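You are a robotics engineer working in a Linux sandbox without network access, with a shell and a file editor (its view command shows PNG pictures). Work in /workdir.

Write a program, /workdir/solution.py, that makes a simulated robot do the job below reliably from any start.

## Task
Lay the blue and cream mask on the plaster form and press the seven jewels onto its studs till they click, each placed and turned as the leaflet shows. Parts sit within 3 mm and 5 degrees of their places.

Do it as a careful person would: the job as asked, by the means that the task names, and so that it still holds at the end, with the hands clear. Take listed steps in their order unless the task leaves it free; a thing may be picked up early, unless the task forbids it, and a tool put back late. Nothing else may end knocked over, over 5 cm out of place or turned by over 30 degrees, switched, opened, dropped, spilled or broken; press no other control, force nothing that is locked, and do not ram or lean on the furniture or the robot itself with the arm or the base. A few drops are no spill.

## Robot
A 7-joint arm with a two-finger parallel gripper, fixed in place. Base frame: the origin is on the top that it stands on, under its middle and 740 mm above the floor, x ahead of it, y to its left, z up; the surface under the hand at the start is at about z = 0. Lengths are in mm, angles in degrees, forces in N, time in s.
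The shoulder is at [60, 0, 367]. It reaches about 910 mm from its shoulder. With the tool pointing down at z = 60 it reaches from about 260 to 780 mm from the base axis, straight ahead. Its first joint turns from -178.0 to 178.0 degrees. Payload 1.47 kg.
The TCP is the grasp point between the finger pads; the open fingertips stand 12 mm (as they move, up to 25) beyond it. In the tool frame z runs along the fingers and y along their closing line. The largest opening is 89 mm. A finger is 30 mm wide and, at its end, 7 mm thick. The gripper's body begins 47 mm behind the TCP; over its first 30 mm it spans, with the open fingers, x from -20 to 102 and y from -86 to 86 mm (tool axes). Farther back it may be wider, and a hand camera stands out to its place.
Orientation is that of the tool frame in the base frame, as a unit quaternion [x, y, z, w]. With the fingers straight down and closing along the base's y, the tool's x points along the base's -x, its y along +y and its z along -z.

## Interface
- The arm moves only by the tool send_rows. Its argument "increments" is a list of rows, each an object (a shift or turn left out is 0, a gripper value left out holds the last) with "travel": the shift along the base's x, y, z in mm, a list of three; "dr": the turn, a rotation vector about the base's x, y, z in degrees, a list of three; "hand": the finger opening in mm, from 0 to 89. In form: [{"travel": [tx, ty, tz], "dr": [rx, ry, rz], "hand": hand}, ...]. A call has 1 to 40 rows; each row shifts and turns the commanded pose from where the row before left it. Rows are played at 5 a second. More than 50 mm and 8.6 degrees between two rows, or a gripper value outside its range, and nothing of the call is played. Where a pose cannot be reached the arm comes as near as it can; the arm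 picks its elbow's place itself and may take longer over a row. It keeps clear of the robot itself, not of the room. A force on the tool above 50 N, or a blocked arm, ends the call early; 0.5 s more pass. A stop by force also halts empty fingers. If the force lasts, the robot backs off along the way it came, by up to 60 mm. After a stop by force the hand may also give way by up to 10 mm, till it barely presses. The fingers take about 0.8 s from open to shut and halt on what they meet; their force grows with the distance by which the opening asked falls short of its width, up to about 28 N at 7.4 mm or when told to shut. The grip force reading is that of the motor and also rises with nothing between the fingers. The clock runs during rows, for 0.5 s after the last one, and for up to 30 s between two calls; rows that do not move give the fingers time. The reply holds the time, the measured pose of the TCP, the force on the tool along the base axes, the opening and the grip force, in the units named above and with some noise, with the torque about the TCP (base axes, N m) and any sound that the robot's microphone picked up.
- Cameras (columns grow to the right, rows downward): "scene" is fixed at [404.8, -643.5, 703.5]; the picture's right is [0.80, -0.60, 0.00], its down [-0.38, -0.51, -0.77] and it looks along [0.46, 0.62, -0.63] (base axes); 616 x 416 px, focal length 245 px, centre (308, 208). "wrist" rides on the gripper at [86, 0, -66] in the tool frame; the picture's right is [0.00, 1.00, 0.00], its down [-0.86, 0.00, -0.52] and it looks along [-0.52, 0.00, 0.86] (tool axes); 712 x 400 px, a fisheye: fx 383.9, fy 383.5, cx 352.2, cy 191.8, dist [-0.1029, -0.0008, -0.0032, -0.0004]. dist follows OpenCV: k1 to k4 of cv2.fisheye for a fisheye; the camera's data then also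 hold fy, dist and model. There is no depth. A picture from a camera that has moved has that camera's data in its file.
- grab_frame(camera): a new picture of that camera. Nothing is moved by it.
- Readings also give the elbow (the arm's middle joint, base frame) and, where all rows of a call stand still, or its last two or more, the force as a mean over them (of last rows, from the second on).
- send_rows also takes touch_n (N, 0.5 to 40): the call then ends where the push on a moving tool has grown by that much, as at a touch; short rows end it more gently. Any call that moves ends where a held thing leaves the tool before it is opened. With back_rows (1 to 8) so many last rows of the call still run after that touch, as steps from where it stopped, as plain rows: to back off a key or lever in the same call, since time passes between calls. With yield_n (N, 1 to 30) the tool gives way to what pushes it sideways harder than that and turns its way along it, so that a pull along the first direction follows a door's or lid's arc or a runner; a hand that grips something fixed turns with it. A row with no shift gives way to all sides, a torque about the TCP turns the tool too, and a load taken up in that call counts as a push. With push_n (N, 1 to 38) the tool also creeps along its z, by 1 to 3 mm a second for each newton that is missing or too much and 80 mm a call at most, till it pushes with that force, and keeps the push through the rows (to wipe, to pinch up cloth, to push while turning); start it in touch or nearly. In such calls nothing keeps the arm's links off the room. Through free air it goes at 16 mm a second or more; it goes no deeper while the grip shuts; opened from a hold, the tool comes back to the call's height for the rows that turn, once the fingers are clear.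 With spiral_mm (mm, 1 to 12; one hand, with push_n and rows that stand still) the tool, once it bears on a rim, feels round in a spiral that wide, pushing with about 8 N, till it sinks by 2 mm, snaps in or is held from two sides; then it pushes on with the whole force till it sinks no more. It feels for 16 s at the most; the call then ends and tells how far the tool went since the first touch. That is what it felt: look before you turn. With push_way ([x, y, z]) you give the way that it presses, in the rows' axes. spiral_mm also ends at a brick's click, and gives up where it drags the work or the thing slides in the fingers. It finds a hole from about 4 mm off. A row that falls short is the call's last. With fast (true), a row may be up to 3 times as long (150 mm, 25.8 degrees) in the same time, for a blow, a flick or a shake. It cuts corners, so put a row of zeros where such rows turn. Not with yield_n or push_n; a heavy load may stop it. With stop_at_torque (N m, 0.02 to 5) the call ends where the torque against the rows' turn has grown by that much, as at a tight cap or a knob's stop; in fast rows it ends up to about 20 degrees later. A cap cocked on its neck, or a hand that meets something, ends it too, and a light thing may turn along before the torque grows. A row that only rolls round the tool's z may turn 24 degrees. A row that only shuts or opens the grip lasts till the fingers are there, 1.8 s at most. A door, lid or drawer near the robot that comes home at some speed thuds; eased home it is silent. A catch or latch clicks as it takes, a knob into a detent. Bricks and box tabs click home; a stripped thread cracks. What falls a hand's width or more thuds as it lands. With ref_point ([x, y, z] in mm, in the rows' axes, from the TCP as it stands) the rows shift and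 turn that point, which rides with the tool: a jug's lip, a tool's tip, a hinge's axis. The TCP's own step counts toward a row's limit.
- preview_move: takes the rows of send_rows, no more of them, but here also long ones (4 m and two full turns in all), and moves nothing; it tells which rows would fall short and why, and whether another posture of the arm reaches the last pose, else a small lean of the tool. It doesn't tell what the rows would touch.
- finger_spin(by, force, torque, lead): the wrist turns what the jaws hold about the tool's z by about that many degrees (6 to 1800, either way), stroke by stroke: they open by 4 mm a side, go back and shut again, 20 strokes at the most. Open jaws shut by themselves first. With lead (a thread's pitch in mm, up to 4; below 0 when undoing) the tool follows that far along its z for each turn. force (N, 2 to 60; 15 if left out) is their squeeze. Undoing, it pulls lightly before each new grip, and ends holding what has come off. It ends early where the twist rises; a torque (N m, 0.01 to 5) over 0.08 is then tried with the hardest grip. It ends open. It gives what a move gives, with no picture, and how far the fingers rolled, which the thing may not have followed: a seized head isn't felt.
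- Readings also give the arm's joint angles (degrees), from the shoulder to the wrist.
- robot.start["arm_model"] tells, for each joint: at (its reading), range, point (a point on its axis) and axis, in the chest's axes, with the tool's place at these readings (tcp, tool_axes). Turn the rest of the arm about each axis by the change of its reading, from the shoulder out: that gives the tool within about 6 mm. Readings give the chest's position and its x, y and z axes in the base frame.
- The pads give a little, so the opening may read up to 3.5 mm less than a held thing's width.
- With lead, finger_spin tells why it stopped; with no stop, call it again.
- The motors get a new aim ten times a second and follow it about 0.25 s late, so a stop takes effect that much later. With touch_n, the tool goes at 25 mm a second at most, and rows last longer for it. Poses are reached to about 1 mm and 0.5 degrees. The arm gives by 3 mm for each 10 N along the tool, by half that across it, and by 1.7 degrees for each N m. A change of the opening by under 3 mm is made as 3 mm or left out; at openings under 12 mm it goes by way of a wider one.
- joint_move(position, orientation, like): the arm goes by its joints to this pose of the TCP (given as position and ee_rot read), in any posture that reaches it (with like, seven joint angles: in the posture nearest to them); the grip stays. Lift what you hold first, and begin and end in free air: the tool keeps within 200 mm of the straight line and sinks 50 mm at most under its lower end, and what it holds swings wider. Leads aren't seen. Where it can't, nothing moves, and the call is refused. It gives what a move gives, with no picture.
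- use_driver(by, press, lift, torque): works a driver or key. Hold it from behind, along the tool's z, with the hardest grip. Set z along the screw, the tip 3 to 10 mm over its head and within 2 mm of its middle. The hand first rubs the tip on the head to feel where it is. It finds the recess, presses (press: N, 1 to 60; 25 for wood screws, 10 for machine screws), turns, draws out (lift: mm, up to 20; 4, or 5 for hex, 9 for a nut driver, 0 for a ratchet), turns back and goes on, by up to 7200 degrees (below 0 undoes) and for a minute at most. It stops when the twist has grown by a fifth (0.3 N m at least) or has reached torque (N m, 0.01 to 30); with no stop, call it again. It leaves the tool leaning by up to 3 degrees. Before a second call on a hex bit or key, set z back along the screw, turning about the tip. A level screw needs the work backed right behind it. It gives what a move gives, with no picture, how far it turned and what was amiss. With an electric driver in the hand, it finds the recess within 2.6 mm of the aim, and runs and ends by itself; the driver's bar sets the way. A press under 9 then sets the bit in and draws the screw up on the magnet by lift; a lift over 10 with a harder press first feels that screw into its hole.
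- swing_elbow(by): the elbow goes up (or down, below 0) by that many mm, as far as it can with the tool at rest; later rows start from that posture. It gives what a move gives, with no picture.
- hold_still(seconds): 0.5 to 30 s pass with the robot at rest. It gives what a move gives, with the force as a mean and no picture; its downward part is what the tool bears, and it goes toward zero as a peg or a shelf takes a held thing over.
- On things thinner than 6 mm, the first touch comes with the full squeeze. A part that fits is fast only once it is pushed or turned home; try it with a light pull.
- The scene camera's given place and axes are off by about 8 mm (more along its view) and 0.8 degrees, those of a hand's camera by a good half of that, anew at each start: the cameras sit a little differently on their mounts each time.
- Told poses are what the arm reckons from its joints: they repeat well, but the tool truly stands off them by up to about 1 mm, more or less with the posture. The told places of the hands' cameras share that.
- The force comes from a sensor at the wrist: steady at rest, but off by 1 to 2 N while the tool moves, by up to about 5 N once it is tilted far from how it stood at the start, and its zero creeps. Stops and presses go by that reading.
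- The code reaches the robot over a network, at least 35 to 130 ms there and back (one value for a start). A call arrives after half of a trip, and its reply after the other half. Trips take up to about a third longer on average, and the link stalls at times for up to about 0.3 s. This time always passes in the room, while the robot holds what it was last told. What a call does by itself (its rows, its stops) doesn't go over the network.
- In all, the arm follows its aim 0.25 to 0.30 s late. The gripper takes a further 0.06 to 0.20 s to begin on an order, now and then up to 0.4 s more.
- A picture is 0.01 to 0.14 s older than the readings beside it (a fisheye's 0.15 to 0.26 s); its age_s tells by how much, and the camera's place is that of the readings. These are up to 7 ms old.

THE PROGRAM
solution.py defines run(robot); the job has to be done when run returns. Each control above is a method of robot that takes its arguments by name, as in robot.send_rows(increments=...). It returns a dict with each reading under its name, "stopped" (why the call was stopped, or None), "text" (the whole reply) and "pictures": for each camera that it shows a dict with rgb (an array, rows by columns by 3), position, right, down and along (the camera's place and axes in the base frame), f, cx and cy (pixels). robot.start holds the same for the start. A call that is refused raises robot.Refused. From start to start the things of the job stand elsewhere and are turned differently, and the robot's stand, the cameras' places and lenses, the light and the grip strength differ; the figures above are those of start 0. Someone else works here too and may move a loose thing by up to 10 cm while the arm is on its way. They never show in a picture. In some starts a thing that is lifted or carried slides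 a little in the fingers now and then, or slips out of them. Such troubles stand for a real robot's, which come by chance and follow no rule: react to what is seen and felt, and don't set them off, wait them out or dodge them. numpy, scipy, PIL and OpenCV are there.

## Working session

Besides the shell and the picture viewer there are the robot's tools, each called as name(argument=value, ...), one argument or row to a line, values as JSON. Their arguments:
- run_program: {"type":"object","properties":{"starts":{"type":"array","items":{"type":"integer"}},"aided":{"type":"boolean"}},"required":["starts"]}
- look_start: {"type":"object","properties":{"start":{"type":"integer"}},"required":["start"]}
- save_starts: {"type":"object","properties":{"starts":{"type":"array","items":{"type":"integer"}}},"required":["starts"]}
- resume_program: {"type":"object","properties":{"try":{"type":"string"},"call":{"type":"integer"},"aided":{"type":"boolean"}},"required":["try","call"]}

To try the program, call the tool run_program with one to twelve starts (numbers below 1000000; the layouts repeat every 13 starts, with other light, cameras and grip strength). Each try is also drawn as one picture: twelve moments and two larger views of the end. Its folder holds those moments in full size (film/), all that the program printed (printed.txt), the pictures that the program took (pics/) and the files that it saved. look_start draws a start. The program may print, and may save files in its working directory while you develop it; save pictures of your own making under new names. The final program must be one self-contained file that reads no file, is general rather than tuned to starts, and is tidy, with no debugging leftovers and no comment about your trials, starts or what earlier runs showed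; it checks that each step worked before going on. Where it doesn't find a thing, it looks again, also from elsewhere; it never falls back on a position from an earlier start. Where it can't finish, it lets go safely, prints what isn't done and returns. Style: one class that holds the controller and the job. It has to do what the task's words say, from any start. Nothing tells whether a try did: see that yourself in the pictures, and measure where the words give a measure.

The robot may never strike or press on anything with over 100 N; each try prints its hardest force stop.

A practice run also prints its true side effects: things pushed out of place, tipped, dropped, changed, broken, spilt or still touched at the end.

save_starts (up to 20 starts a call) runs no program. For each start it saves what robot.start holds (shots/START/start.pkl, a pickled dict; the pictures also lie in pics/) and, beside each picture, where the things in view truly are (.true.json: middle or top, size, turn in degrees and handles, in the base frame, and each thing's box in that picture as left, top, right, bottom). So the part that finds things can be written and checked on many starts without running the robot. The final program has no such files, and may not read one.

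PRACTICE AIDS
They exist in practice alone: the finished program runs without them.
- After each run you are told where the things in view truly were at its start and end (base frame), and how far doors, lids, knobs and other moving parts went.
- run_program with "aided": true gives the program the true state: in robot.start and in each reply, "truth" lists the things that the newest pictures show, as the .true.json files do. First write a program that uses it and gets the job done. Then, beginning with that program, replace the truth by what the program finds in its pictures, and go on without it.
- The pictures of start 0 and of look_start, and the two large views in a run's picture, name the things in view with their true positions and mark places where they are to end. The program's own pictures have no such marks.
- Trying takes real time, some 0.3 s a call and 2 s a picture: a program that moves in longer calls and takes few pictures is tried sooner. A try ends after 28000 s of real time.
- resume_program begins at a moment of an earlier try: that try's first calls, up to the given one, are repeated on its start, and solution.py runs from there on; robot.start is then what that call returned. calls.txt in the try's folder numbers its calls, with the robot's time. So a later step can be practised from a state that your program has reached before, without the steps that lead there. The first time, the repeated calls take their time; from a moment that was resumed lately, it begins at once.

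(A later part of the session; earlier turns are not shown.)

```bash
cd /workdir; cat src/p0*.py src/p1*.py src/p2*.py
```

```text
"""Lay the mask on the plaster form and press the seven jewels onto its studs.

Lengths are in mm, angles in degrees, forces in N. Poses are 4x4 matrices in the
base frame. The form's and the mask's frames have x along the arch, y toward the
brow and their origin under the middle. A jewel's frame has its origin in the
mouth of its socket and z toward the stone.
"""
from collections import namedtuple
from contextlib import suppress
from itertools import accumulate, chain, islice, repeat
from types import SimpleNamespace

import cv2
import numpy as np
from scipy import ndimage
from scipy.interpolate import CubicSpline
from scipy.optimize import least_squares, minimize
from scipy.spatial.transform import Rotation

X, Y, Z = np.eye(3)

# The robot.
SHOULDER = np.array([60.0, 0.0, 0.0])
LENS = np.array([86.0, 0.0, -66.0])
SIGHT = np.array([-0.5173, 0.0, 0.8558])
STAND_PLATE = ((-135, -130, 62), (138, 208, 101))
STAND_POSTS = ((60, 0, 68, 420), (0, 0, 115, 65), (-115, 168, 36, 1200))
WIDE_OPEN, FINGER = 89.0, 7.0
OVERLOOK, HOVER, PACE = 470.0, 40.0, 35.0

# The board, the leaflet, the form and the mask.
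BOARD_HALF = np.array([400.0, 130.0])
BOARD_TOP = 9.0
LEAFLET_HALF, LEAFLET_TOP, LEAFLET_LEAN = 210.0, 265.0, 27.0
ARCH_RADIUS = 150.0
FORM_HALF = np.array([95.0, 53.0])
FORM_TOP = 46.0
FORM_EYE, EYE_HALF, EYE_SLANT, EYE_HEIGHT, NOSE_HEIGHT = np.array([39.0, -6.3]), (21.0, 10.0), 10.0, 8.0, 9.5
MASK_HALF, MASK_TOP, MASK_END = (95.0, 47.0), 35.4, 92.3
MASK_SEAT = np.array([0.0, 1.6, 13.7])
CHEEK, CHEEK_FREE = (52.0, -7.0), 80.3
BOSS_RADIUS, STUD_RADIUS, STUD_HEIGHT = 6.3, 2.0, 4.7
BOSSES = np.array([[0, 23, 36.3], [39, 18, 33.35], [-39, 18, 33.35], [77, 15, 20.5],
                   [-77, 15, 20.5], [54, -32, 30.0], [-54, -32, 30.0]])
# Right-hand edges of the gold lines: x, y, the side the gold is on, the colour beside it.
MASK_LINES = (
    ((2, 8, 15, 24, 40, 60, 76, 90), (41.5, 36.4, 32.4, 29.9, 28.8, 29.8, 32.6, 37.9), 1, "blue"),
    ((3, 10, 20, 32, 50, 70, 90), (-0.3, 4.7, 8.1, 9.5, 8.1, 3.4, -3.0), -1, "blue"),
    ((20, 30, 40, 52, 64, 75, 84, 90), (-34.4, -38.1, -42.6, -44.5, -41.6, -32.9, -20.9, -15.3), -1, "cream"),
    ((17, 24, 33, 43, 53, 61), (-7.4, -0.6, 3.8, 5.1, 3.2, -1.0), -1, "cream"),
    ((18, 26, 35, 45, 53, 61), (-15.7, -19.7, -21.2, -19.9, -16.1, -8.8), 1, "cream"))

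# The jewels: rings (share of the outline, height) of the gold cup and of the stone.
CUP_RINGS = ((1.0, 0.0), (1.0, 7.8), (0.92, 8.1))
STONE_RINGS = ((0.92, 8.1), (0.83, 10.6), (0.66, 12.6), (0.45, 14.0))
JEWEL_HEIGHT, JEWEL_MIDDLE = 14.0, np.array([0.0, 0.0, 6.0])
CUP_MIDDLE, RIM_HEIGHT, RIM_INSET, FRINGE = 4.0, 8.0, 0.45, 0.4
UPRIGHT, ROUGH = 12.0, 8.0
JEWEL_PLAY, STUD_PLAY = 12.0, 5.0
SWING, TIPS_OFF, OVERHANG = (-63.0, 38.0), 74.0, 2.8
# The track of a fingertip that tips a jewel over: the way ahead, and the share of its height.
TOPPLING = np.array([[-4, 0.58], [0, 0.58], [8.5, 0.89], [18, 0.91]])
PRESSES = (10, 19, 28, 38)
TOLERANCE = (3.0, 5.0)
SAME_AFTER = {"red": 360, "green": 180, "purple": 0, "orange": 90}
# The leaflet's steps: which jewel goes on which boss, with its axes along the mask's.
LEAFLET = (("red", 0), ("green", 1), ("green", 2), ("purple", 3), ("purple", 4),
           ("orange", 5), ("orange", 6))

# How a thing is held: the opening before, its width, the opening asked, the readings that mean it is held.
Hold = namedtuple("Hold", "wide width shut least most")
CHEEK_HOLD, STUD_HOLD = Hold(WIDE_OPEN, 77.5, 73.5, 74.5, 81.0), Hold(16.0, 4.0, 0.0, 2.5, 14.0)

# How firmly a fit holds on to its guess: pixels for each mm of shift and degree of turn.
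LOOSE = np.full(6, 0.01)
LEVEL = np.array([0.01, 0.01, 1.0, 1.0, 1.0, 0.01])
MOUNT_FIRM = np.array([0.1, 0.1, 0.05, 0.8, 0.8, 0.8])

# Each colour is a run of tints (log red/green, log blue/green), with the plaster as white.
BOARD_TINT = np.array([-0.11, 0.0, 0.03])
TINTS = {"board": ((-0.12, 0.04), (-0.1, -0.02)), "pale": ((0.0, 0.0), (0.02, -0.05)),
         "wood": ((0.08, -0.15), (0.2, -0.36)), "blue": ((-0.18, 0.32), (-0.7, 0.75)),
         "gold": ((0.16, -0.62), (0.3, -1.3)), "orange": ((0.44, -0.6), (0.52, -2.0)),
         "red": ((0.55, 0.0), (2.0, 1.0)), "green": ((-0.4, -0.3), (-2.0, -0.5)),
         "purple": ((0.24, 0.36), (1.0, 1.5))}


class Unfinished(Exception):
    """A step that cannot be done."""


def first(results):
    """The first of the results that is not None."""
    return next((result for result in results if result is not None), None)


def unit(v):
    v = np.asarray(v, float)
    return v / (np.linalg.norm(v, axis=-1, keepdims=True) + 1e-12)


def turn(axis, degrees):
    """Rotation matrix, or a stack of them, about an axis."""
    return Rotation.from_rotvec(unit(axis) * np.radians(degrees)[..., None]).as_matrix()


def turn_vector(matrix):
    return np.degrees(Rotation.from_matrix(matrix).as_rotvec())


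def frame(rotation=np.eye(3), origin=(0, 0, 0)):
    rotation, origin = np.asarray(rotation, float), np.asarray(origin, float)
    pose = np.zeros(np.broadcast_shapes(rotation.shape[:-2], origin.shape[:-1]) + (4, 4))
    pose[..., :3, :3], pose[..., :3, 3], pose[..., 3, 3] = rotation, origin, 1
    return pose


def inverse(pose):
    return np.linalg.inv(pose)


def place(pose, points):
    """Points of a frame (or of each of a stack of frames) in the frame above it."""
    points = np.asarray(points, float)
    if pose.ndim == 2 or points.ndim == 1:
        return (points @ np.swapaxes(pose[..., :3, :3], -1, -2)) + pose[..., :3, 3]
    return points @ np.swapaxes(pose[..., :3, :3], -1, -2) + pose[..., None, :3, 3]


def shifted(pose, shift):
    return frame(pose[..., :3, :3], pose[..., :3, 3] + shift)


def nudged(pose, step, pivot=(0, 0, 0)):
    """The pose after a shift and a turn (six numbers, base axes) about its point pivot."""
    step = np.asarray(step, float)
    rotation = Rotation.from_rotvec(np.radians(step[..., 3:])).as_matrix() @ pose[:3, :3]
    return frame(rotation, place(pose, pivot) + step[..., :3] - rotation @ np.asarray(pivot, float))


def levelled(pose, height):
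    """The pose set level at a height."""
    return frame(turn(Z, azimuth(pose[:3, 0])), [*pose[:2, 3], height])


def gap_between(a, b):
    """Distance and angle between two poses."""
    return (np.linalg.norm(a[:3, 3] - b[:3, 3]),
            np.linalg.norm(turn_vector(a[:3, :3] @ b[:3, :3].T)))


def azimuth(v):
    return np.degrees(np.arctan2(v[..., 1], v[..., 0]))


def tilt_of(pose):
    return np.degrees(np.arccos(np.clip(pose[..., 2, 2], -1, 1)))


def wrapped(degrees, period=360):
    return (degrees + period / 2) % period - period / 2


def hand_turn(heading, dip=0.0):
    """Fingers down with the camera toward heading; dip lowers the camera's side."""
    heading, dip = np.broadcast_arrays(np.asarray(heading, float), np.asarray(dip, float))
    return turn(Z, heading) @ np.diag([1.0, -1.0, -1.0]) @ turn(Y, -dip)


def lattice(*axes):
    return np.stack(np.meshgrid(*axes, indexing="ij"), -1).reshape(-1, len(axes)).astype(float)


def box_distance(points, low, high):
    beyond = np.maximum(np.subtract(low, points), points - np.asarray(high))
    return np.linalg.norm(np.maximum(beyond, 0), axis=-1) + np.minimum(beyond.max(-1), 0)


def arch(x):
    return np.sqrt(ARCH_RADIUS ** 2 - np.minimum(np.square(x), 1e4)) - ARCH_RADIUS


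def nose(x, y):
    return np.interp(y, (-36, 3), (NOSE_HEIGHT, 0)) * np.interp(np.abs(x), (3, 16), (1, 0))


def form_distance(points):
    """Distance from points of the form's frame to the form and its eyes."""
    x, y, z = np.abs(points[..., 0]), points[..., 1], points[..., 2]
    above = z - FORM_TOP - arch(x) - nose(x, y)
    u, v = np.moveaxis((np.stack([x, y], -1) - FORM_EYE) @ turn(Z, EYE_SLANT)[:2, :2], -1, 0)
    eyes = (np.abs(v) - EYE_HALF[1] * (1 - (u / EYE_HALF[0]) ** 2)) / np.hypot(1, u / EYE_HALF[0])
    return np.minimum(np.max([x - FORM_HALF[0], np.abs(y) - FORM_HALF[1], above], 0), np.maximum(eyes, above - EYE_HEIGHT))


def mask_distance(points, jewels):
    """Distance from points of the mask's frame to the mask, its bosses and its jewels."""
    x, y, z = np.abs(points[..., 0]), points[..., 1], points[..., 2]
    parts = [np.max([x - MASK_HALF[0], np.abs(y) - MASK_HALF[1], z - MASK_TOP - arch(x) - nose(x, y)], 0)]
    for boss in BOSSES[BOSSES[:, 0] >= 0]:
        aside = np.hypot(x - boss[0], y - boss[1])
        parts += [np.maximum(aside - BOSS_RADIUS, z - boss[2]), np.maximum(aside - STUD_RADIUS, z - boss[2] - STUD_HEIGHT)]
    return np.min(parts + [jewel_distance(points - BOSSES[boss], kind) - 0.5 for boss, kind in jewels.items()], 0)


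def jewel_distance(points, kind):
    """Distance from points of a jewel's frame to the prism round it."""
    ways = turn(Z, np.arange(0, 360, 22.5))[:, :2, 0].T
    aside = (points[..., :2] @ ways - (outline(kind) @ ways).max(0)).max(-1)
    return np.maximum(aside, np.abs(points[..., 2] - JEWEL_HEIGHT / 2) - JEWEL_HEIGHT / 2)


def fingertip(opening):
    """How far the fingertips stand beyond the TCP; they swing on 55 mm links."""
    return np.sqrt(55 ** 2 - (opening / 2 - 9) ** 2) - 30


def hand_shape(opening):
    """Points on the hand in the tool frame, and the room each of them needs."""
    half, tip, spread = opening / 2, fingertip(opening), 0.37 * (opening - 30)
    pads = lattice(np.linspace(-15, 15, 7), (half, half + FINGER), tip - np.array([0, 5, 10, 18, 28]))
    ribs = lattice((-9, 0, 9), (half + 11,), tip - np.array([16, 26]))
    links = np.vstack([lattice((-15, 15), (y,), (z,)) for y, z in np.linspace(
        (half + 18, tip - 38), (62 + spread, -50 - spread), 4)])
    body = np.vstack([lattice((back, 0, front), np.linspace(-side, side, 5), (z,)) for z, back, front, side in (
        (-47, -22, 30, 50), (-80, -28, 33, 50), (-115, -33, 36, 48), (-155, -38, 38, 55),
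        (-200, -38, 38, 38), (-250, -42, 42, 42))])
    fittings = np.vstack([lattice((-55,), (-17, 17), (-76, -98, -120)),
                          lattice((70, 86, 102), (-16, 16), (-58, -80, -100))])
    fingers = np.vstack([pads, ribs, links])
    room = np.r_[np.zeros(len(pads)), np.ones(len(ribs)), np.full(len(links), 3.0)]
    return (np.vstack([fingers, fingers * [1, -1, 1], body, fittings]),
            np.r_[room, room, np.full(len(body) + len(fittings), 6.0)])


def finer(ring, spacing):
    """A closed line with points put in between its corners."""
    return np.vstack([np.linspace(a, b, int(np.linalg.norm(b - a) / spacing + 0.5) or 1, endpoint=False)
                      for a, b in zip(ring, np.roll(ring, -1, 0))])


def outward(ring):
    """The normals of an anticlockwise closed line."""
    return unit(np.roll(ring, -1, 0) - np.roll(ring, 1, 0))[:, ::-1] * [1, -1]


def outline(kind):
    """A jewel's outline from above, anticlockwise."""
    if kind == "orange":
        corner = np.array([[8, 5.5], [5.5, 8]])
        return np.vstack([corner, corner[::-1] * [-1, 1], -corner, corner[::-1] * [1, -1]])
    if kind == "green":
        along = np.linspace(1, -1, 15)[:-1]
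        side = np.c_[14 * along, 8.5 * (1 - along ** 2)]
        return np.vstack([side, -side])
    if kind == "red":
        start = np.arccos(10.5 / 19.5)
        angles = np.pi / 2 + np.linspace(start, 2 * np.pi - start, 19)
        return np.vstack([[0, 19.5], 10.5 * np.c_[np.cos(angles), np.sin(angles)]]) - [0, 1.4]
    angles = np.radians(np.arange(0, 360, 15))
    return 9.5 * np.c_[np.cos(angles), np.sin(angles)]


def pinches(kind):
    """For hand headings round a jewel: the width held, the middle of the contacts and their skew."""
    headings, edge = np.arange(0, 360, 7.5), outline(kind)
    along = edge @ turn(Z, headings)[:, :2, 1].T
    near, far = (weights.T @ edge / weights.sum(0)[:, None] for weights in (np.exp(4 * along), np.exp(-4 * along)))
    return headings, np.ptp(along, axis=0), (near + far) / 2, np.abs(wrapped(azimuth(near - far) - headings - 90))


def pinch_poses(rotations, contacts, widths, aside, depth):
    """Tool poses whose pads meet the contacts that far aside of their middle and behind their tips."""
    on_pad = np.c_[aside, 0 * aside, fingertip(widths) - depth]
    return frame(rotations, contacts - np.einsum("nij,nj->ni", rotations, on_pad))


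def cheek_grasps():
    """Grasps across the mask's cheeks in its own frame, the squarest first."""
    pitch, side, heading = lattice((0, -10, 10, -20, 20, -30, 30), (-1, 1), (0, 180)).T
    dip = np.degrees(np.arcsin(CHEEK[0] / ARCH_RADIUS)) * side * np.cos(np.radians(heading)) + pitch
    contacts = np.c_[side * CHEEK[0], 0 * side + CHEEK[1], 0 * side + MASK_TOP + arch(CHEEK[0])]
    return pinch_poses(hand_turn(heading, dip), contacts, 0 * side + CHEEK_HOLD.width, 0 * side, 7.0)


def stud_grasps():
    """Grasps of those of the mask's studs that stand free enough, in its own frame."""
    boss, heading = lattice(np.flatnonzero(np.abs(BOSSES[:, 0]) < 60), np.arange(0, 360, 30)).T
    return frame(hand_turn(heading), BOSSES[boss.astype(int)] + (1.0 + fingertip(STUD_HOLD.width)) * Z)


def jewel_hold(width, doubt, play=JEWEL_PLAY):
    return Hold(width + play, width, 0.0, width - doubt, width + doubt)


def jewel_corners(kind):
    edge = outline(kind)
    return np.vstack([np.c_[edge * share, np.full(len(edge), z)] for share, z in CUP_RINGS + STONE_RINGS[1:]])


def jewel_skin(kind, spacing):
    """Patches of a jewel, less its blurred fringe: their middles, their areas as vectors, and which are stone."""
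    edge = finer(outline(kind), spacing)
    edge -= FRINGE * outward(edge)
    profile = np.array([(0.3, 0.0), *CUP_RINGS, *STONE_RINGS[1:], (0.0, JEWEL_HEIGHT)])
    profile[:, 1] = np.clip(profile[:, 1], FRINGE, JEWEL_HEIGHT - FRINGE)
    rings = np.vstack([np.linspace(a, b, int(np.hypot(*(b - a) * [9, 1]) / spacing) + 1, endpoint=False)
                       for a, b in zip(profile, profile[1:])] + [profile[-1]])
    net = np.array([np.c_[edge * share, np.full(len(edge), z)] for share, z in rings])
    onward = np.roll(net, -1, 1)
    middles = ((net + onward)[1:] + (net + onward)[:-1]).reshape(-1, 3) / 4
    areas = np.cross(onward[1:] - net[:-1], net[1:] - onward[:-1]).reshape(-1, 3) / 2
    return middles, areas, (middles[:, 2] > CUP_RINGS[-1][1]).astype(int)


def stands(jewel):
    """Whether a measured jewel stands upright on the board or the table."""
    return jewel.level is not None and tilt_of(jewel.pose) < UPRIGHT


def letting_go_cost(tilt, fall, at_edge):
    """How bad it is to let a jewel go at that tilt and that high, on the flat or at the board's edge."""
    flat = np.interp(tilt, (0, 35, 55, 95, 105), (0, 1, 9, 9, 20))
    return np.where(at_edge, 3 + np.abs(tilt - TIPS_OFF) / 4, flat) + np.maximum(fall, 0) / 3


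def sample(image, pixels):
    """An image's values between its pixels; 0 outside it."""
    pixels = np.asarray(pixels, np.float32)
    flat = pixels.reshape(-1, 2)
    flat = np.resize(flat, (len(flat) // 1000 + 1, 1000, 2))
    values = cv2.remap(image, flat, None, cv2.INTER_LINEAR).reshape(-1, *image.shape[2:])
< truncated lines 333-443 >
...s += [(points * [-1, 1, 1], onward * [1, -1, -1], colour) for points, onward, colour in runs]
    runs = [(points[shown], onward[shown], colour) for points, onward, colour in runs
            for shown in [(unit(eye - points) * unit(points * [1, 0, 0] + ARCH_RADIUS * Z)).sum(1) > 0.3]]
    spokes = turn(Z, np.arange(0, 360, 15.0)) @ X
    for boss in BOSSES:
        far = spokes[spokes @ unit((boss - eye) * [1, 1, 0]) > 0.1]
        runs.append((boss + BOSS_RADIUS * far, np.cross(Z, far), "blue" if boss[1] > 0 else "cream"))
    return (np.vstack([run[0] for run in runs]), np.vstack([run[1] for run in runs]),
            np.vstack([np.tile(beside[run[2]], (len(run[0]), 1)) for run in runs]))


class MaskJeweller:
    """Finds the parts with the hand camera, lays the mask and sets the jewels."""

    def __init__(self, robot):
        self.robot = robot
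        model, chest = robot.start["arm_model"], np.array(robot.start["chest position"], float)
        self.arm = SimpleNamespace(
            zero=np.array(model["at"], float), points=np.array(model["point"]) + chest, axes=unit(model["axis"]),
            ranges=np.array(model["range"]), tool=frame(np.transpose(model["tool_axes"]), np.array(model["tcp"]) + chest))
        self.board = self.leaflet = self.form = self.mask = self.load = None
        self.loose, self.set, self.misfits, self.laid, self.misses = [], {}, {}, False, 0
        self.mount, self.calibrated, self.white, self.overview = np.eye(4), False, None, []
        self.chart, self.clicked, self.asked = colour_chart(), False, WIDE_OPEN
        self.note(robot.start)

    # ------------------------------------------------------------------ the arm's geometry

    def chain(self, joints):
        """Tool poses, joint points and joint axes for a stack of joint angles."""
        model = self.arm
        rotation, shift = np.tile(np.eye(3), (len(joints), 1, 1)), np.zeros((len(joints), 3))
        points, axes = [], []
        for angle, point, axis in zip((joints - model.zero).T, model.points, model.axes):
            points.append(rotation @ point + shift)
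            axes.append(rotation @ axis)
            rotation = rotation @ turn(axis, angle)
            shift = points[-1] - rotation @ point
        return frame(rotation, shift) @ model.tool, np.stack(points, 1), np.stack(axes, 1)

    def correction(self, joints, poses, rest):
        """The least joint steps toward the poses, beside the steps in rest; and how far off the tool is."""
        tool, points, axes = self.chain(joints)
        miss = np.c_[(poses[:, :3, 3] - tool[:, :3, 3]) / 300,
                     np.radians(turn_vector(poses[:, :3, :3] @ np.swapaxes(tool[:, :3, :3], 1, 2)))]
        slopes = np.concatenate([np.cross(axes, tool[:, None, :3, 3] - points) / 300, axes], 2)
        wanted = miss - np.einsum("nji,nj->ni", slopes, np.radians(rest))
        normal = np.swapaxes(slopes, 1, 2) @ slopes + 1e-3 * np.eye(6)
        step = rest + np.degrees(slopes @ np.linalg.solve(normal, wanted[..., None]))[..., 0]
        return step * np.minimum(1, 20 / (np.abs(step).max(1, keepdims=True) + 1e-9)), np.linalg.norm(miss, axis=1)

    def sweep(self, poses):
        """The joint angles that the arm, moving as little as it can, goes through along tool poses."""
        track = [self.joints[None]]
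        for pose in poses:
            joints = track[-1]
            for _ in range(3):
                joints = joints + self.correction(joints, pose[None], 0 * joints)[0]
            track.append(joints)
        return np.vstack(track)

    def postures(self, poses):
        """Elbow-up joint angles for a stack of tool poses, and which of them can be taken."""
        joints = np.tile([0.0, 20, 0, 110, 0, 50, 0], (len(poses), 1))
        joints[:, 0] = azimuth(poses[:, :3, 3] - 250 * poses[:, :3, 2] - SHOULDER)
        across = np.einsum("nij,ni->nj", self.chain(joints)[0][:, :3, :3], poses[:, :3, 0])
        joints[:, 6] = azimuth(across)
        for count in range(28):
            step, miss = self.correction(joints, poses, -joints * [0, 0, 0.4, 0, 0.15, 0, 0] * (count < 20))
            joints += step
            joints[:, :6] = np.clip(joints[:, :6], [-170, -100, -90, 22, -150, -80], [170, 110, 90, 176, 150, 150])
        joints[:, 6] = wrapped(joints[:, 6])
        return joints, (miss < 2e-3) & (np.abs(joints[:, 6]) < 163)

    # ------------------------------------------------------------------ room to move

    def distance(self, points, ignore=()):
        """Distance from points to the table and the known things on it."""
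        reach = np.minimum(points[..., 2], box_distance(points, *STAND_PLATE) - 4)
        for x, y, radius, top in STAND_POSTS:
            aside = np.hypot(points[..., 0] - x, points[..., 1] - y) - radius
            reach = np.minimum(reach, np.maximum(aside, points[..., 2] - top))
        if self.board is not None:
            local = place(inverse(self.board), points)
            reach = np.minimum(reach, box_distance(local, (*-BOARD_HALF, -50), (*BOARD_HALF, BOARD_TOP)))
        if self.leaflet is None:
            reach = np.minimum(reach, points[..., 2] - LEAFLET_TOP)
        else:
            x, y, z = np.moveaxis(place(inverse(self.leaflet.pose), points), -1, 0)
            lean = np.radians(LEAFLET_LEAN)
            front = z * np.sin(lean) - y * np.cos(lean)
            reach = np.minimum(reach, np.max([front, np.abs(x) - self.leaflet.half, z - LEAFLET_TOP - 10], 0) - 5)
        if self.form is not None:
            reach = np.minimum(reach, form_distance(place(inverse(self.form), points)))
        if self.mask is not None and "mask" not in ignore:
            reach = np.minimum(reach, mask_distance(place(inverse(self.mask), points), self.set))
        for jewel in self.loose:
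            near = np.abs(points - jewel.pose[:3, 3]).max(-1) < 110
            if near.any() and not any(jewel is other for other in ignore):
                local = place(inverse(jewel.pose), points[near])
                reach[near] = np.minimum(reach[near], jewel_distance(local, jewel.kind or "red") - jewel.doubt)
        return reach

    def off_board(self, points):
        """How far points lie outside the board's edge."""
        return np.max(np.abs(place(inverse(self.board), points)[..., :2]) - BOARD_HALF, -1)

    def height_over_floor(self, points, room=0.0):
        """How far each set of points can sink till one has just its room over the board or the table."""
        return (points[..., 2] - room - BOARD_TOP * (self.off_board(points) < room)).min(-1)

    def clearance(self, poses, opening, ignore=()):
        """Least spare room of the hand at each pose."""
        points, room = hand_shape(opening)
        return (self.distance(place(poses, points), ignore) - room).min(-1)

    def arm_clearance(self, joints):
        """Least spare room of the forearm and the wrist in each posture."""
        _, pivots, axes = self.chain(joints)
        forearm = pivots[:, None, 5] - axes[:, None, 4] * np.array([0, 70, 140, 210, 280])[:, None]
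        return self.distance(np.hstack([forearm, forearm[:, :3] + 55 * axes[:, None, 5]])).min(-1) - 58

    def workable(self, poses, opening, spare, ignore=()):
        """Which of the poses the arm can take with that much spare room."""
        joints, fine = self.postures(poses)
        return fine & (self.clearance(poses, opening, ignore) >= spare) & (self.arm_clearance(joints) >= 15)

    def room_to_reach(self, grasps, openings, spare, ignore=()):
        """Spare room of the hand on its way in to each grasp; -inf where there is too little or no reach."""
        room = np.full(len(grasps), np.inf)
        for back, opening in [(0, opening) for opening in openings] + [(back, max(openings)) for back in (12, 25)]:
            left = room >= spare
            room[left] = np.minimum(room[left], self.clearance(grasps[left] @ frame(origin=-back * Z), opening, ignore))
        for back in (-3, HOVER):
            left = np.flatnonzero(room >= spare)
            if len(left):
                poses = grasps[left] @ frame(origin=-back * Z)
                room[left[~self.workable(poses, max(openings), spare + min(back, 4) - 1, ignore)]] = -np.inf
        return np.where(room >= spare, room, -np.inf)

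    # ------------------------------------------------------------------ moving

    def note(self, reply):
        self.reply = reply
        self.tool = frame(Rotation.from_quat(reply["ee_rot"]).as_matrix(), reply["position"])
        self.joints = np.array(reply["joint angles"], float)
        self.opening = reply["gripper_width"]
        self.clicked |= any(word in str(reply.get("heard")) for word in ("snap", "click"))
        return reply

    def steps_through(self, poses, stride, swing=8.0):
        """Shifts and turns, none longer than a stride and a swing, from where the tool stands through the poses."""
        steps, last = [], self.tool
        for pose in poses:
            step = np.r_[pose[:3, 3] - last[:3, 3], turn_vector(pose[:3, :3] @ last[:3, :3].T)]
            count = int(np.ceil(max(np.linalg.norm(step[:3]) / stride, np.linalg.norm(step[3:]) / swing, 1e-9)))
            steps += [step / count] * count
            last = pose
        return steps

    def rows_through(self, poses, stride, swing=8.0):
        return [{"travel": step[:3].tolist(), "dr": step[3:].tolist()} for step in self.steps_through(poses, stride, swing)]

    def play(self, rows, **options):
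        """Send rows; false if they were stopped."""
        for start in range(0, len(rows), 40):
            if self.note(self.robot.send_rows(increments=rows[start:start + 40], **options))["stopped"]:
                return False
        return True

    def glide(self, pose, stride=20.0, **options):
        """Go straight to a pose; false if the move was stopped."""
        return self.play(self.rows_through([pose], stride), **options)

    def settle_at(self, pose):
        """Take out what is left of the way to a pose close by."""
        for _ in range(3):
            off, askew = gap_between(self.tool, pose)
            if off < 0.25 and askew < 0.25:
                break
            self.glide(pose, 5.0)

    def grip(self, opening):
        self.asked = float(opening)
        self.note(self.robot.send_rows(increments=[{"hand": self.asked}]))
        self.note(self.robot.hold_still(seconds=0.5))

    def open_wide(self):
        """Take the fingers out of the camera's way, where there is room for that."""
        if self.opening < WIDE_OPEN - 3 and self.clearance(self.tool, WIDE_OPEN) > 3:
            self.grip(WIDE_OPEN)

    def route(self, goal, onward):
        """Tool poses along a way to the goal that is free for the hand, its load and the arm, or None."""
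        ends = np.array([self.tool, goal])
        outward = (ends[:, :3, 3] - SHOULDER) * [1, 1, 0]
        span = np.linalg.norm(outward, axis=1)
        for height, least in lattice((0, 110, 160, 220, 290, 350), (0, 370)[:1 + (span.min() < 350)]):
            wanted = np.maximum(np.clip(span, 300, 520) if height > 200 else span, least)
            raised = shifted(ends, np.maximum(height - ends[:, 2, 3], 0)[:, None] * Z + unit(outward) * (wanted - span)[:, None])
            (start, end), fine = self.postures(raised)
            if not fine[1]:
                continue
            if not fine[0]:
                start = self.joints
            probe = self.chain(np.linspace(start, end, 21))[0]
            steps = np.array([gap_between(a, b) for a, b in zip(probe, probe[1:])]).max(0) * 20
            path = self.chain(np.linspace(start, end, 2 + int(max(steps[0] / PACE, steps[1] / 7.8))))[0]
            ramps = [shifted(end, np.linspace(0, 1, 9)[:, None] * (top - end)[:3, 3]) for end, top in zip(ends, raised)]
            at_ends, way = self.room_with_load(ends), [raised[0], *path[1:-1], raised[1], goal]
            if (all(self.room_with_load(ramp).min() >= min(here - 0.5, 4) for ramp, here in zip(ramps, at_ends))
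                    and self.room_with_load(path).min() >= min(at_ends.min() - 0.5 if height == 0 else 12, 12)
                    and self.arm_follows(way + [shifted(goal, onward)])):
                return way
        return None

    def room_with_load(self, poses):
        spare = self.clearance(poses, self.opening)
        if self.load is not None:
            spare = np.minimum(spare, self.distance(place(poses, self.load)).min(-1))
        return spare

    def arm_follows(self, way):
        """Whether the arm, from its present posture, stays within its ranges and clear of things."""
        joints = self.sweep(list(accumulate(self.steps_through(way, PACE + 2, 8.4), nudged, initial=self.tool)))
        room = self.arm_clearance(joints)
        return (room.min() >= min(room[0] - 1, 8) and gap_between(self.chain(joints[-1:])[0][0], way[-1])[0] < 2
                and np.all((joints > self.arm.ranges[:, 0] + 1) & (joints < self.arm.ranges[:, 1] - 1)))

    def travel(self, goals, onward=0 * Z, astray=130):
        """Go to the first of the goals that has a free way, with that shift after it; gives it, or None."""
        goals = np.reshape(goals, (-1, 4, 4))
        for again in (False, True):
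            if again or self.elbow_astray() > astray:
                self.straighten()
            way = first(self.route(goal, onward) for goal in goals[:None if again else 2])
            if way:
                if not self.play(self.rows_through(way, PACE + 2, 8.4)):
                    return None
                off, askew = gap_between(self.tool, way[-1])
                if off < 4 and askew < 2:
                    return way[-1]
        return None

    def elbow_astray(self):
        """How far the elbow stands from where the elbow-up posture would have it."""
        elbows = self.chain(np.array([self.joints, self.postures(self.tool[None])[0][0]]))[1][:, 3]
        return np.linalg.norm(elbows[0] - elbows[1])

    def straighten(self):
        """Bring the arm into its elbow-up posture, well above the table."""
        here = self.tool[:3, 3]
        outward = (here - SHOULDER) * [1, 1, 0]
        spot = SHOULDER + unit(outward) * np.clip(np.linalg.norm(outward), 330, 430) + max(here[2], 300) * Z
        self.play(self.rows_through([shifted(self.tool, max(200 - here[2], 0) * Z),
                                     frame(self.tool[:3, :3], spot)], PACE))
        side = np.clip(wrapped(azimuth(self.tool[:3, 0]) - azimuth(outward)), -120, 120)
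        for rise, share in lattice((0, 80), (1, 0.5, 0, -0.5, -1)):
            pose = frame(hand_turn(azimuth(outward) + share * side), spot + rise * Z)
            with suppress(self.robot.Refused):
                self.note(self.robot.joint_move(
                    position=pose[:3, 3].tolist(), orientation=Rotation.from_matrix(pose[:3, :3]).as_quat().tolist(),
                    like=self.postures(pose[None])[0][0].tolist()))
                return
```

```bash
cd /workdir; sed -n 330,445p src/p0_head.py; cat src/p3*.py
```

```text
    flat = pixels.reshape(-1, 2)
    flat = np.resize(flat, (len(flat) // 1000 + 1, 1000, 2))
    values = cv2.remap(image, flat, None, cv2.INTER_LINEAR).reshape(-1, *image.shape[2:])
    return values[:pixels.size // 2].reshape(pixels.shape[:-1] + image.shape[2:])


def floor_grid(pose, half, cell):
    """Rows and columns of points on the table, along a pose's axes."""
    x, y = np.meshgrid(*(np.arange(-reach, reach + 1, cell) for reach in half))
    return place(levelled(pose, 0), np.stack([x, y, 0 * x], -1))


def best_spot(layers, floor, stencil, radius, yaws):
    """The level pose where a stencil fits the layers best, and its score in square mm."""
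    across, down = floor[0, 1] - floor[0, 0], floor[1, 0] - floor[0, 0]
    cell = np.linalg.norm(across)
    steps = np.arange(-int(radius / cell), int(radius / cell) + 1)
    offsets = steps[None, :, None] * across + steps[:, None, None] * down
    best = (None, -np.inf)
    for yaw in yaws:
        x, y, _ = np.moveaxis(offsets @ turn(Z, yaw), -1, 0)
        score = sum(cv2.filter2D(layer, -1, np.float32(kernel), borderType=cv2.BORDER_CONSTANT)
                    for layer, kernel in zip(layers, stencil(x, y))) * cell ** 2
        if score.max() > best[1]:
            best = (frame(turn(Z, yaw), floor[np.unravel_index(score.argmax(), score.shape)]), score.max())
    return best


def least_cost(costs_of, scale, probe):
    """The six numbers near 0 for which a grainy cost is least, and that cost."""
    probes = probe * np.vstack([np.eye(6), -np.eye(6)])

    def smoothed(step):
        costs = costs_of((step + probes) * scale)
        return costs.mean(), (costs[:6] - costs[6:]) / (2 * probe)

    found = minimize(smoothed, np.zeros(6), jac=True, method="L-BFGS-B", options={"maxfun": 30, "maxls": 5, "ftol": 1e-5})
    return found.x * scale, found.fun


def colour_chart():
    """How much each tint from -2 to 2, in steps of 0.02, belongs to each colour."""
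    steps = np.linspace(-2, 2, 201)
    tints, away = np.stack(np.meshgrid(steps, steps), -1), []
    for start, end in np.array(list(TINTS.values())):
        along = np.clip((tints - start) @ (end - start) / np.sum((end - start) ** 2), 0, 1)
        away.append(np.linalg.norm(tints - start - along[..., None] * (end - start), axis=-1))
    share = np.exp(-np.array(away) / (0.015 + 0.04 * np.minimum(np.linalg.norm(tints, axis=-1), 0.7)))
    return dict(zip(TINTS, np.float32(share / share.sum(0))))


def silhouette(corners, eye, spacing):
    """Points along the outline of a convex body as seen from eye, and their ways onward."""
    sight = corners - eye
    ahead = unit(sight.mean(0))
    right = unit(np.cross(ahead, [0.3, 0.9, 0.1]))
    flat = np.c_[sight @ right, sight @ np.cross(ahead, right)] / (sight @ ahead)[:, None]
    ring = corners[cv2.convexHull(np.float32(1000 * flat), returnPoints=False)[:, 0]]
    sides = np.roll(ring, -1, 0) - ring
    ends = np.cumsum(np.linalg.norm(sides, axis=1))
    marks = np.arange(spacing / 2, ends[-1], spacing)
    side = np.searchsorted(ends, marks)
    return ring[side] + sides[side] - unit(sides[side]) * (ends[side] - marks)[:, None], sides[side]


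def arched_block(half, top):
    corners = lattice(np.linspace(-1, 1, 39) * half[0], (-half[1], half[1]), (0, 1))
    corners[:, 2] *= top + arch(corners[:, 0])
    return corners


def form_edges(eye):
    return (*silhouette(arched_block(FORM_HALF, FORM_TOP), eye, 3.0), None)


def board_edges(eye):
    corners = lattice(*(np.array([-half, half]) for half in BOARD_HALF), (BOARD_TOP,))
    return (*silhouette(corners, eye, 10.0), None)


def mask_line(index, x):
    return np.interp(np.abs(x), *MASK_LINES[index][:2])


def mask_corners():
    """Points round the mask's rim."""
    x = np.tile(np.linspace(-1, 1, 19) * MASK_HALF[0], 2)
    return np.c_[x, np.r_[mask_line(0, x[:19]) + 5, mask_line(2, x[19:]) - 2], MASK_TOP - 2 + arch(x)]


def mask_skin(spacing):
    """Patches of the mask's face: their middles, their areas as vectors, and which are cream, blue or gold."""
    x, y = lattice(np.arange(spacing / 2, MASK_END, spacing), np.arange(-45, 42, spacing)).T
    brow, band, chin, lid, bag = (mask_line(index, x) for index in range(len(MASK_LINES)))
    blue = (y > band) & (y < brow)
    cream = (y < band - 4) & (y > chin) & (x > 12) & ~((y < lid) & (y > bag) & (x < 63))
    patches = [np.c_[x, y, blue][blue | cream]]
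    for index, (xs, _, side, _) in enumerate(MASK_LINES):
        x = np.arange(xs[0], xs[-1], spacing)
        patches.append(np.c_[x, mask_line(index, x) + 1.5 * side, 0 * x + 2])
    x, y, paint = np.vstack([np.vstack(patches) * [side, 1, 1] for side in (1, -1)]).T
    areas = spacing ** 2 * np.c_[x / (ARCH_RADIUS + arch(x)), 0 * x, x ** 0]
    return np.c_[x, y, MASK_TOP + arch(x)], areas, paint.astype(int)


def mask_edges(eye):
    """The mask's gold edges that face the eye, each run with the gold on its left."""
    beside, runs = {"blue": (1.0, 0.0, -0.5), "cream": (0.2, 0.0, -1.0)}, []
    for xs, ys, side, colour in MASK_LINES:
        x, line = np.arange(xs[0], xs[-1] + 0.1, 2.0), CubicSpline(xs, ys)
        runs.append((np.c_[x, line(x), MASK_TOP + arch(x)], side * np.c_[x ** 0, line(x, 1), -x / ARCH_RADIUS], colour))
    y = np.arange(0, 27, 2.0)
    runs.append((np.c_[0 * y + MASK_END, y, 0 * y + MASK_TOP + arch(MASK_END)], np.outer(y ** 0, -Y), "blue"))
    runs += [(points * [-1, 1, 1], onward * [1, -1, -1], colour) for points, onward, colour in runs]
    runs = [(points[shown], onward[shown], colour) for points, onward, colour in runs
            for shown in [(unit(eye - points) * unit(points * [1, 0, 0] + ARCH_RADIUS * Z)).sum(1) > 0.3]]

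    # ------------------------------------------------------------------ the hand camera

    def snap(self):
        self.note(self.robot.hold_still(seconds=0.5))
        return self.view_of(self.robot.grab_frame(camera="wrist")["pictures"]["wrist"])

    def view_of(self, shot):
        """A picture with its camera, and the pixels that are neither lens rim nor hand."""
        axes = Rotation.from_matrix(np.transpose([shot["right"], shot["down"], shot["along"]])).as_matrix()
        view = SimpleNamespace(
            rgb=shot["rgb"].astype(np.float32), told=frame(axes, shot["position"]), dist=np.array(shot["dist"]),
            focus=np.array([shot["f"], shot["fy"]]), centre=np.array([shot["cx"], shot["cy"]]),
            tool=self.tool, colours={})
        view.light = (view.rgb / 255) ** 2.2
        rows, columns = np.indices(view.rgb.shape[:2])
        view.seen = (np.hypot(columns - view.centre[0], rows - view.centre[1]) < 0.86 * shot["f"]).astype(np.float32)
        view.seen[[0, -1]] = 0
        points = hand_shape(self.opening)[0]
        for side in (1, -1):
            finger = points[(side * points[:, 1] > 0) & (points[:, 2] > -45)]
            hull = cv2.convexHull(self.project(view, place(self.tool, finger)).astype(np.int32))
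            cv2.fillConvexPoly(view.seen, hull, 0)
            cv2.polylines(view.seen, [hull], True, 0, 8 if self.calibrated else 50)
        return view

    def colour(self, view, name):
        """How much each pixel has that colour, from 0 to 1."""
        if name not in view.colours:
            level = cv2.GaussianBlur(view.rgb, (0, 0), 0.6) * np.float32(100 * np.exp(BOARD_TINT) / self.white)
            log = np.log(level + 6)
            spot = np.clip((log[..., [0, 2]] - log[..., 1:2] + 2) * 50, 0, 200)
            lit = np.clip((level.max(-1) - 14) / 12, 0, 1)
            view.colours[name] = cv2.remap(self.chart[name], np.ascontiguousarray(spot), None, cv2.INTER_LINEAR) * lit
        return view.colours[name]

    def eye(self, view):
        return (view.told @ self.mount)[:3, 3]

    def project(self, view, points, mount=None):
        local = place(inverse(view.told @ (self.mount if mount is None else mount)), points)
        aside = np.hypot(local[..., 0], local[..., 1]) + 1e-9
        angle = np.minimum(np.arctan2(aside, local[..., 2]), 1.4)
        bent = angle * np.polyval([*view.dist[::-1], 1], angle ** 2)
        return view.centre + view.focus * local[..., :2] * (bent / aside)[..., None]

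    def visible(self, view, points):
        """Which points are in the picture, hidden neither by the hand nor by the robot's stand."""
        clear, sight = sample(view.seen, self.project(view, points)) > 0.99, self.eye(view) - points
        for level in np.linspace(STAND_PLATE[0][2], STAND_PLATE[1][2], 3):
            crossing = points + sight * np.clip((level - points[..., 2:]) / sight[..., 2:], 0, 1)
            clear &= box_distance(crossing, *STAND_PLATE) > 6
        return clear

    def covered(self, view, bodies):
        """1 at the pixels that any of the convex bodies covers, each given by its corners."""
        image = np.zeros_like(view.seen)
        for corners in bodies:
            cv2.fillConvexPoly(image, cv2.convexHull(self.project(view, corners).round().astype(np.int32)), 1)
        return image

    def from_above(self, views, images, points, shown=repeat(True)):
        """What the images show at the points, the nearest and steepest views first; 0 where unseen."""
        total, weights = 0, 0.002
        for view, image, clear in zip(views, images, shown):
            sight = self.eye(view) - points
            weight = (clear & self.visible(view, points)) * (300 * sight[..., 2] / (sight ** 2).sum(-1)) ** 3
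            total, weights = total + sample(image, self.project(view, points)) * weight, weights + weight
        return np.float32(total / weights)

    def layer(self, views, name, points):
        """1 where the points have that colour, -1 where they have another, 0 where unseen."""
        return self.from_above(views, [2 * self.colour(view, name) - 1 for view in views], points)

    def trace(self, view, image, points, onward, contrast, reach):
        """The nearest strong edges across the model's: their pixels, normals and strength."""
        pixels = self.project(view, points)
        along = unit(self.project(view, points + 0.1 * unit(onward)) - pixels)
        normal, blur = along[:, ::-1] * [1, -1], max(0.7, reach / 8)
        steps = np.arange(-reach - 3, reach + 3.1, 0.5)
        line = pixels[:, None] + steps[:, None] * normal[:, None]
        profile = np.atleast_3d(np.mean([sample(image, line + side * along[:, None]) for side in (-1, 0, 1)], 0))
        slope = 5 * blur * ndimage.gaussian_filter1d(profile, 2 * blur, axis=1, order=1, mode="nearest")
        rise = np.linalg.norm(slope, axis=-1) if contrast is None else np.einsum("nsc,nc->ns", slope, contrast)
        rise = rise / np.sqrt(profile.mean((1, 2))[:, None] + 0.02)
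        best = np.argmax((rise * np.exp(-0.5 * (steps / reach) ** 2))[:, 3:-3], 1) + 3
        best += np.argmax(np.take_along_axis(rise, best[:, None] + np.arange(-2, 3), 1), 1) - 2
        before, peak, after = np.take_along_axis(rise, best[:, None] + np.arange(-1, 2), 1).T
        offset = steps[best] + 0.25 * np.clip((after - before) / (2 * peak - before - after + 1e-9), -2, 2)
        return pixels + offset[:, None] * normal, normal, peak * (peak >= np.maximum(before, after))

    def fit(self, views, pose, edges, reaches, firm=LOOSE, colour=None, calibrate=False):
        """Fit a model's edges to the pictures. Gives the pose and the share of edges that agree."""
        step = np.zeros(12 if calibrate else 6)
        held, mount = np.r_[firm, MOUNT_FIRM][:len(step)], self.mount

        def state(step):
            return nudged(pose, step[:6]), nudged(mount, step[6:]) if calibrate else mount

        def misses(step):
            moved, camera = state(step)
            return np.concatenate([((self.project(view, place(moved, local), camera) - pixels) * normal).sum(1)
                                   for view, local, pixels, normal in marks])

        def softened(step, scale):
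            miss = misses(step)
            return np.r_[np.sign(miss) * scale * np.sqrt(np.log1p((miss / scale) ** 2)), step * held]

        for reach in reaches:
            moved, marks, expected = state(step)[0], [], 0
            for view in views:
                local, onward, contrast = edges(place(inverse(moved), self.eye(view)))
                points, image = place(moved, local), view.light
                if colour:
                    image, contrast = self.colour(view, colour), -np.ones((len(local), 1))
                pixels, normal, strength = self.trace(view, image, points, onward @ moved[:3, :3].T, contrast, reach)
                shown = self.visible(view, points)
                keep = shown & (strength > (0.3 if colour else 0.05))
                marks.append((view, local[keep], pixels[keep], normal[keep]))
                expected += shown.sum()
            step = least_squares(softened, step, args=(max(0.5, reach / 4),), max_nfev=12).x
            self.mount = state(step)[1]
        return state(step)[0], np.sum(np.abs(misses(step)) < 1) / max(expected, 40)

    def viewpoints(self, target, distance, width):
        """Workable tool poses that show the target from that far, and how much of it each shows."""
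        side, slant = lattice(np.arange(-150, 151, 30), (-35, -18, 0, 18, 35)).T
        rotation = hand_turn(azimuth(target - SHOULDER) + side, slant - 31.15)
        poses = frame(rotation, target - rotation @ (LENS + distance * SIGHT))
        poses = poses[self.workable(poses, self.opening, 14) & (self.room_with_load(poses) >= 14)]
        ends = target + width * np.array([0 * X, X, -X, Y, -Y])[:, None]
        sight = place(poses, LENS)[:, None, None] - ends
        lines = ends + unit(sight) * np.linspace(50, distance, 10)[:, None]
        return poses, (self.distance(lines).min(-1) > 0).mean(-1)

    def look(self, target, distance, width=10, others=()):
        """A picture of the target: from above, or from as unlike the other views as may be."""
        for farther in (1, 1.3, 1.7):
            poses, shown = self.viewpoints(target, distance * farther, width)
            if not np.any(shown > 0.5):
                continue
            sights = poses[:, :3, :3] @ SIGHT
            swing = np.linalg.norm(turn_vector(poses[:, :3, :3] @ self.tool[:3, :3].T), axis=1)
            merit = -np.degrees(np.arccos(np.clip(-sights[:, 2], -1, 1)))
            if others:
                merit = np.min([60 * np.linalg.norm(sights - other.told[:3, 2], axis=1)
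                                + 12 * np.linalg.norm(poses[:, :3, 1] - other.told[:3, 0], axis=1)
                                for other in others], 0)
            flatness = np.maximum(145 - tilt_of(poses), 0)
            if self.travel(poses[np.argsort(0.12 * swing + 0.8 * flatness - merit - 200 * shown)][:6]) is not None:
                return self.snap()
        return None

    def views_of(self, target, distance, width, count, views=()):
        views = list(views)
        for _ in range(count - len(views)):
            view = self.look(target, distance, width, views)
            views += [view] if view is not None else []
        return views
```

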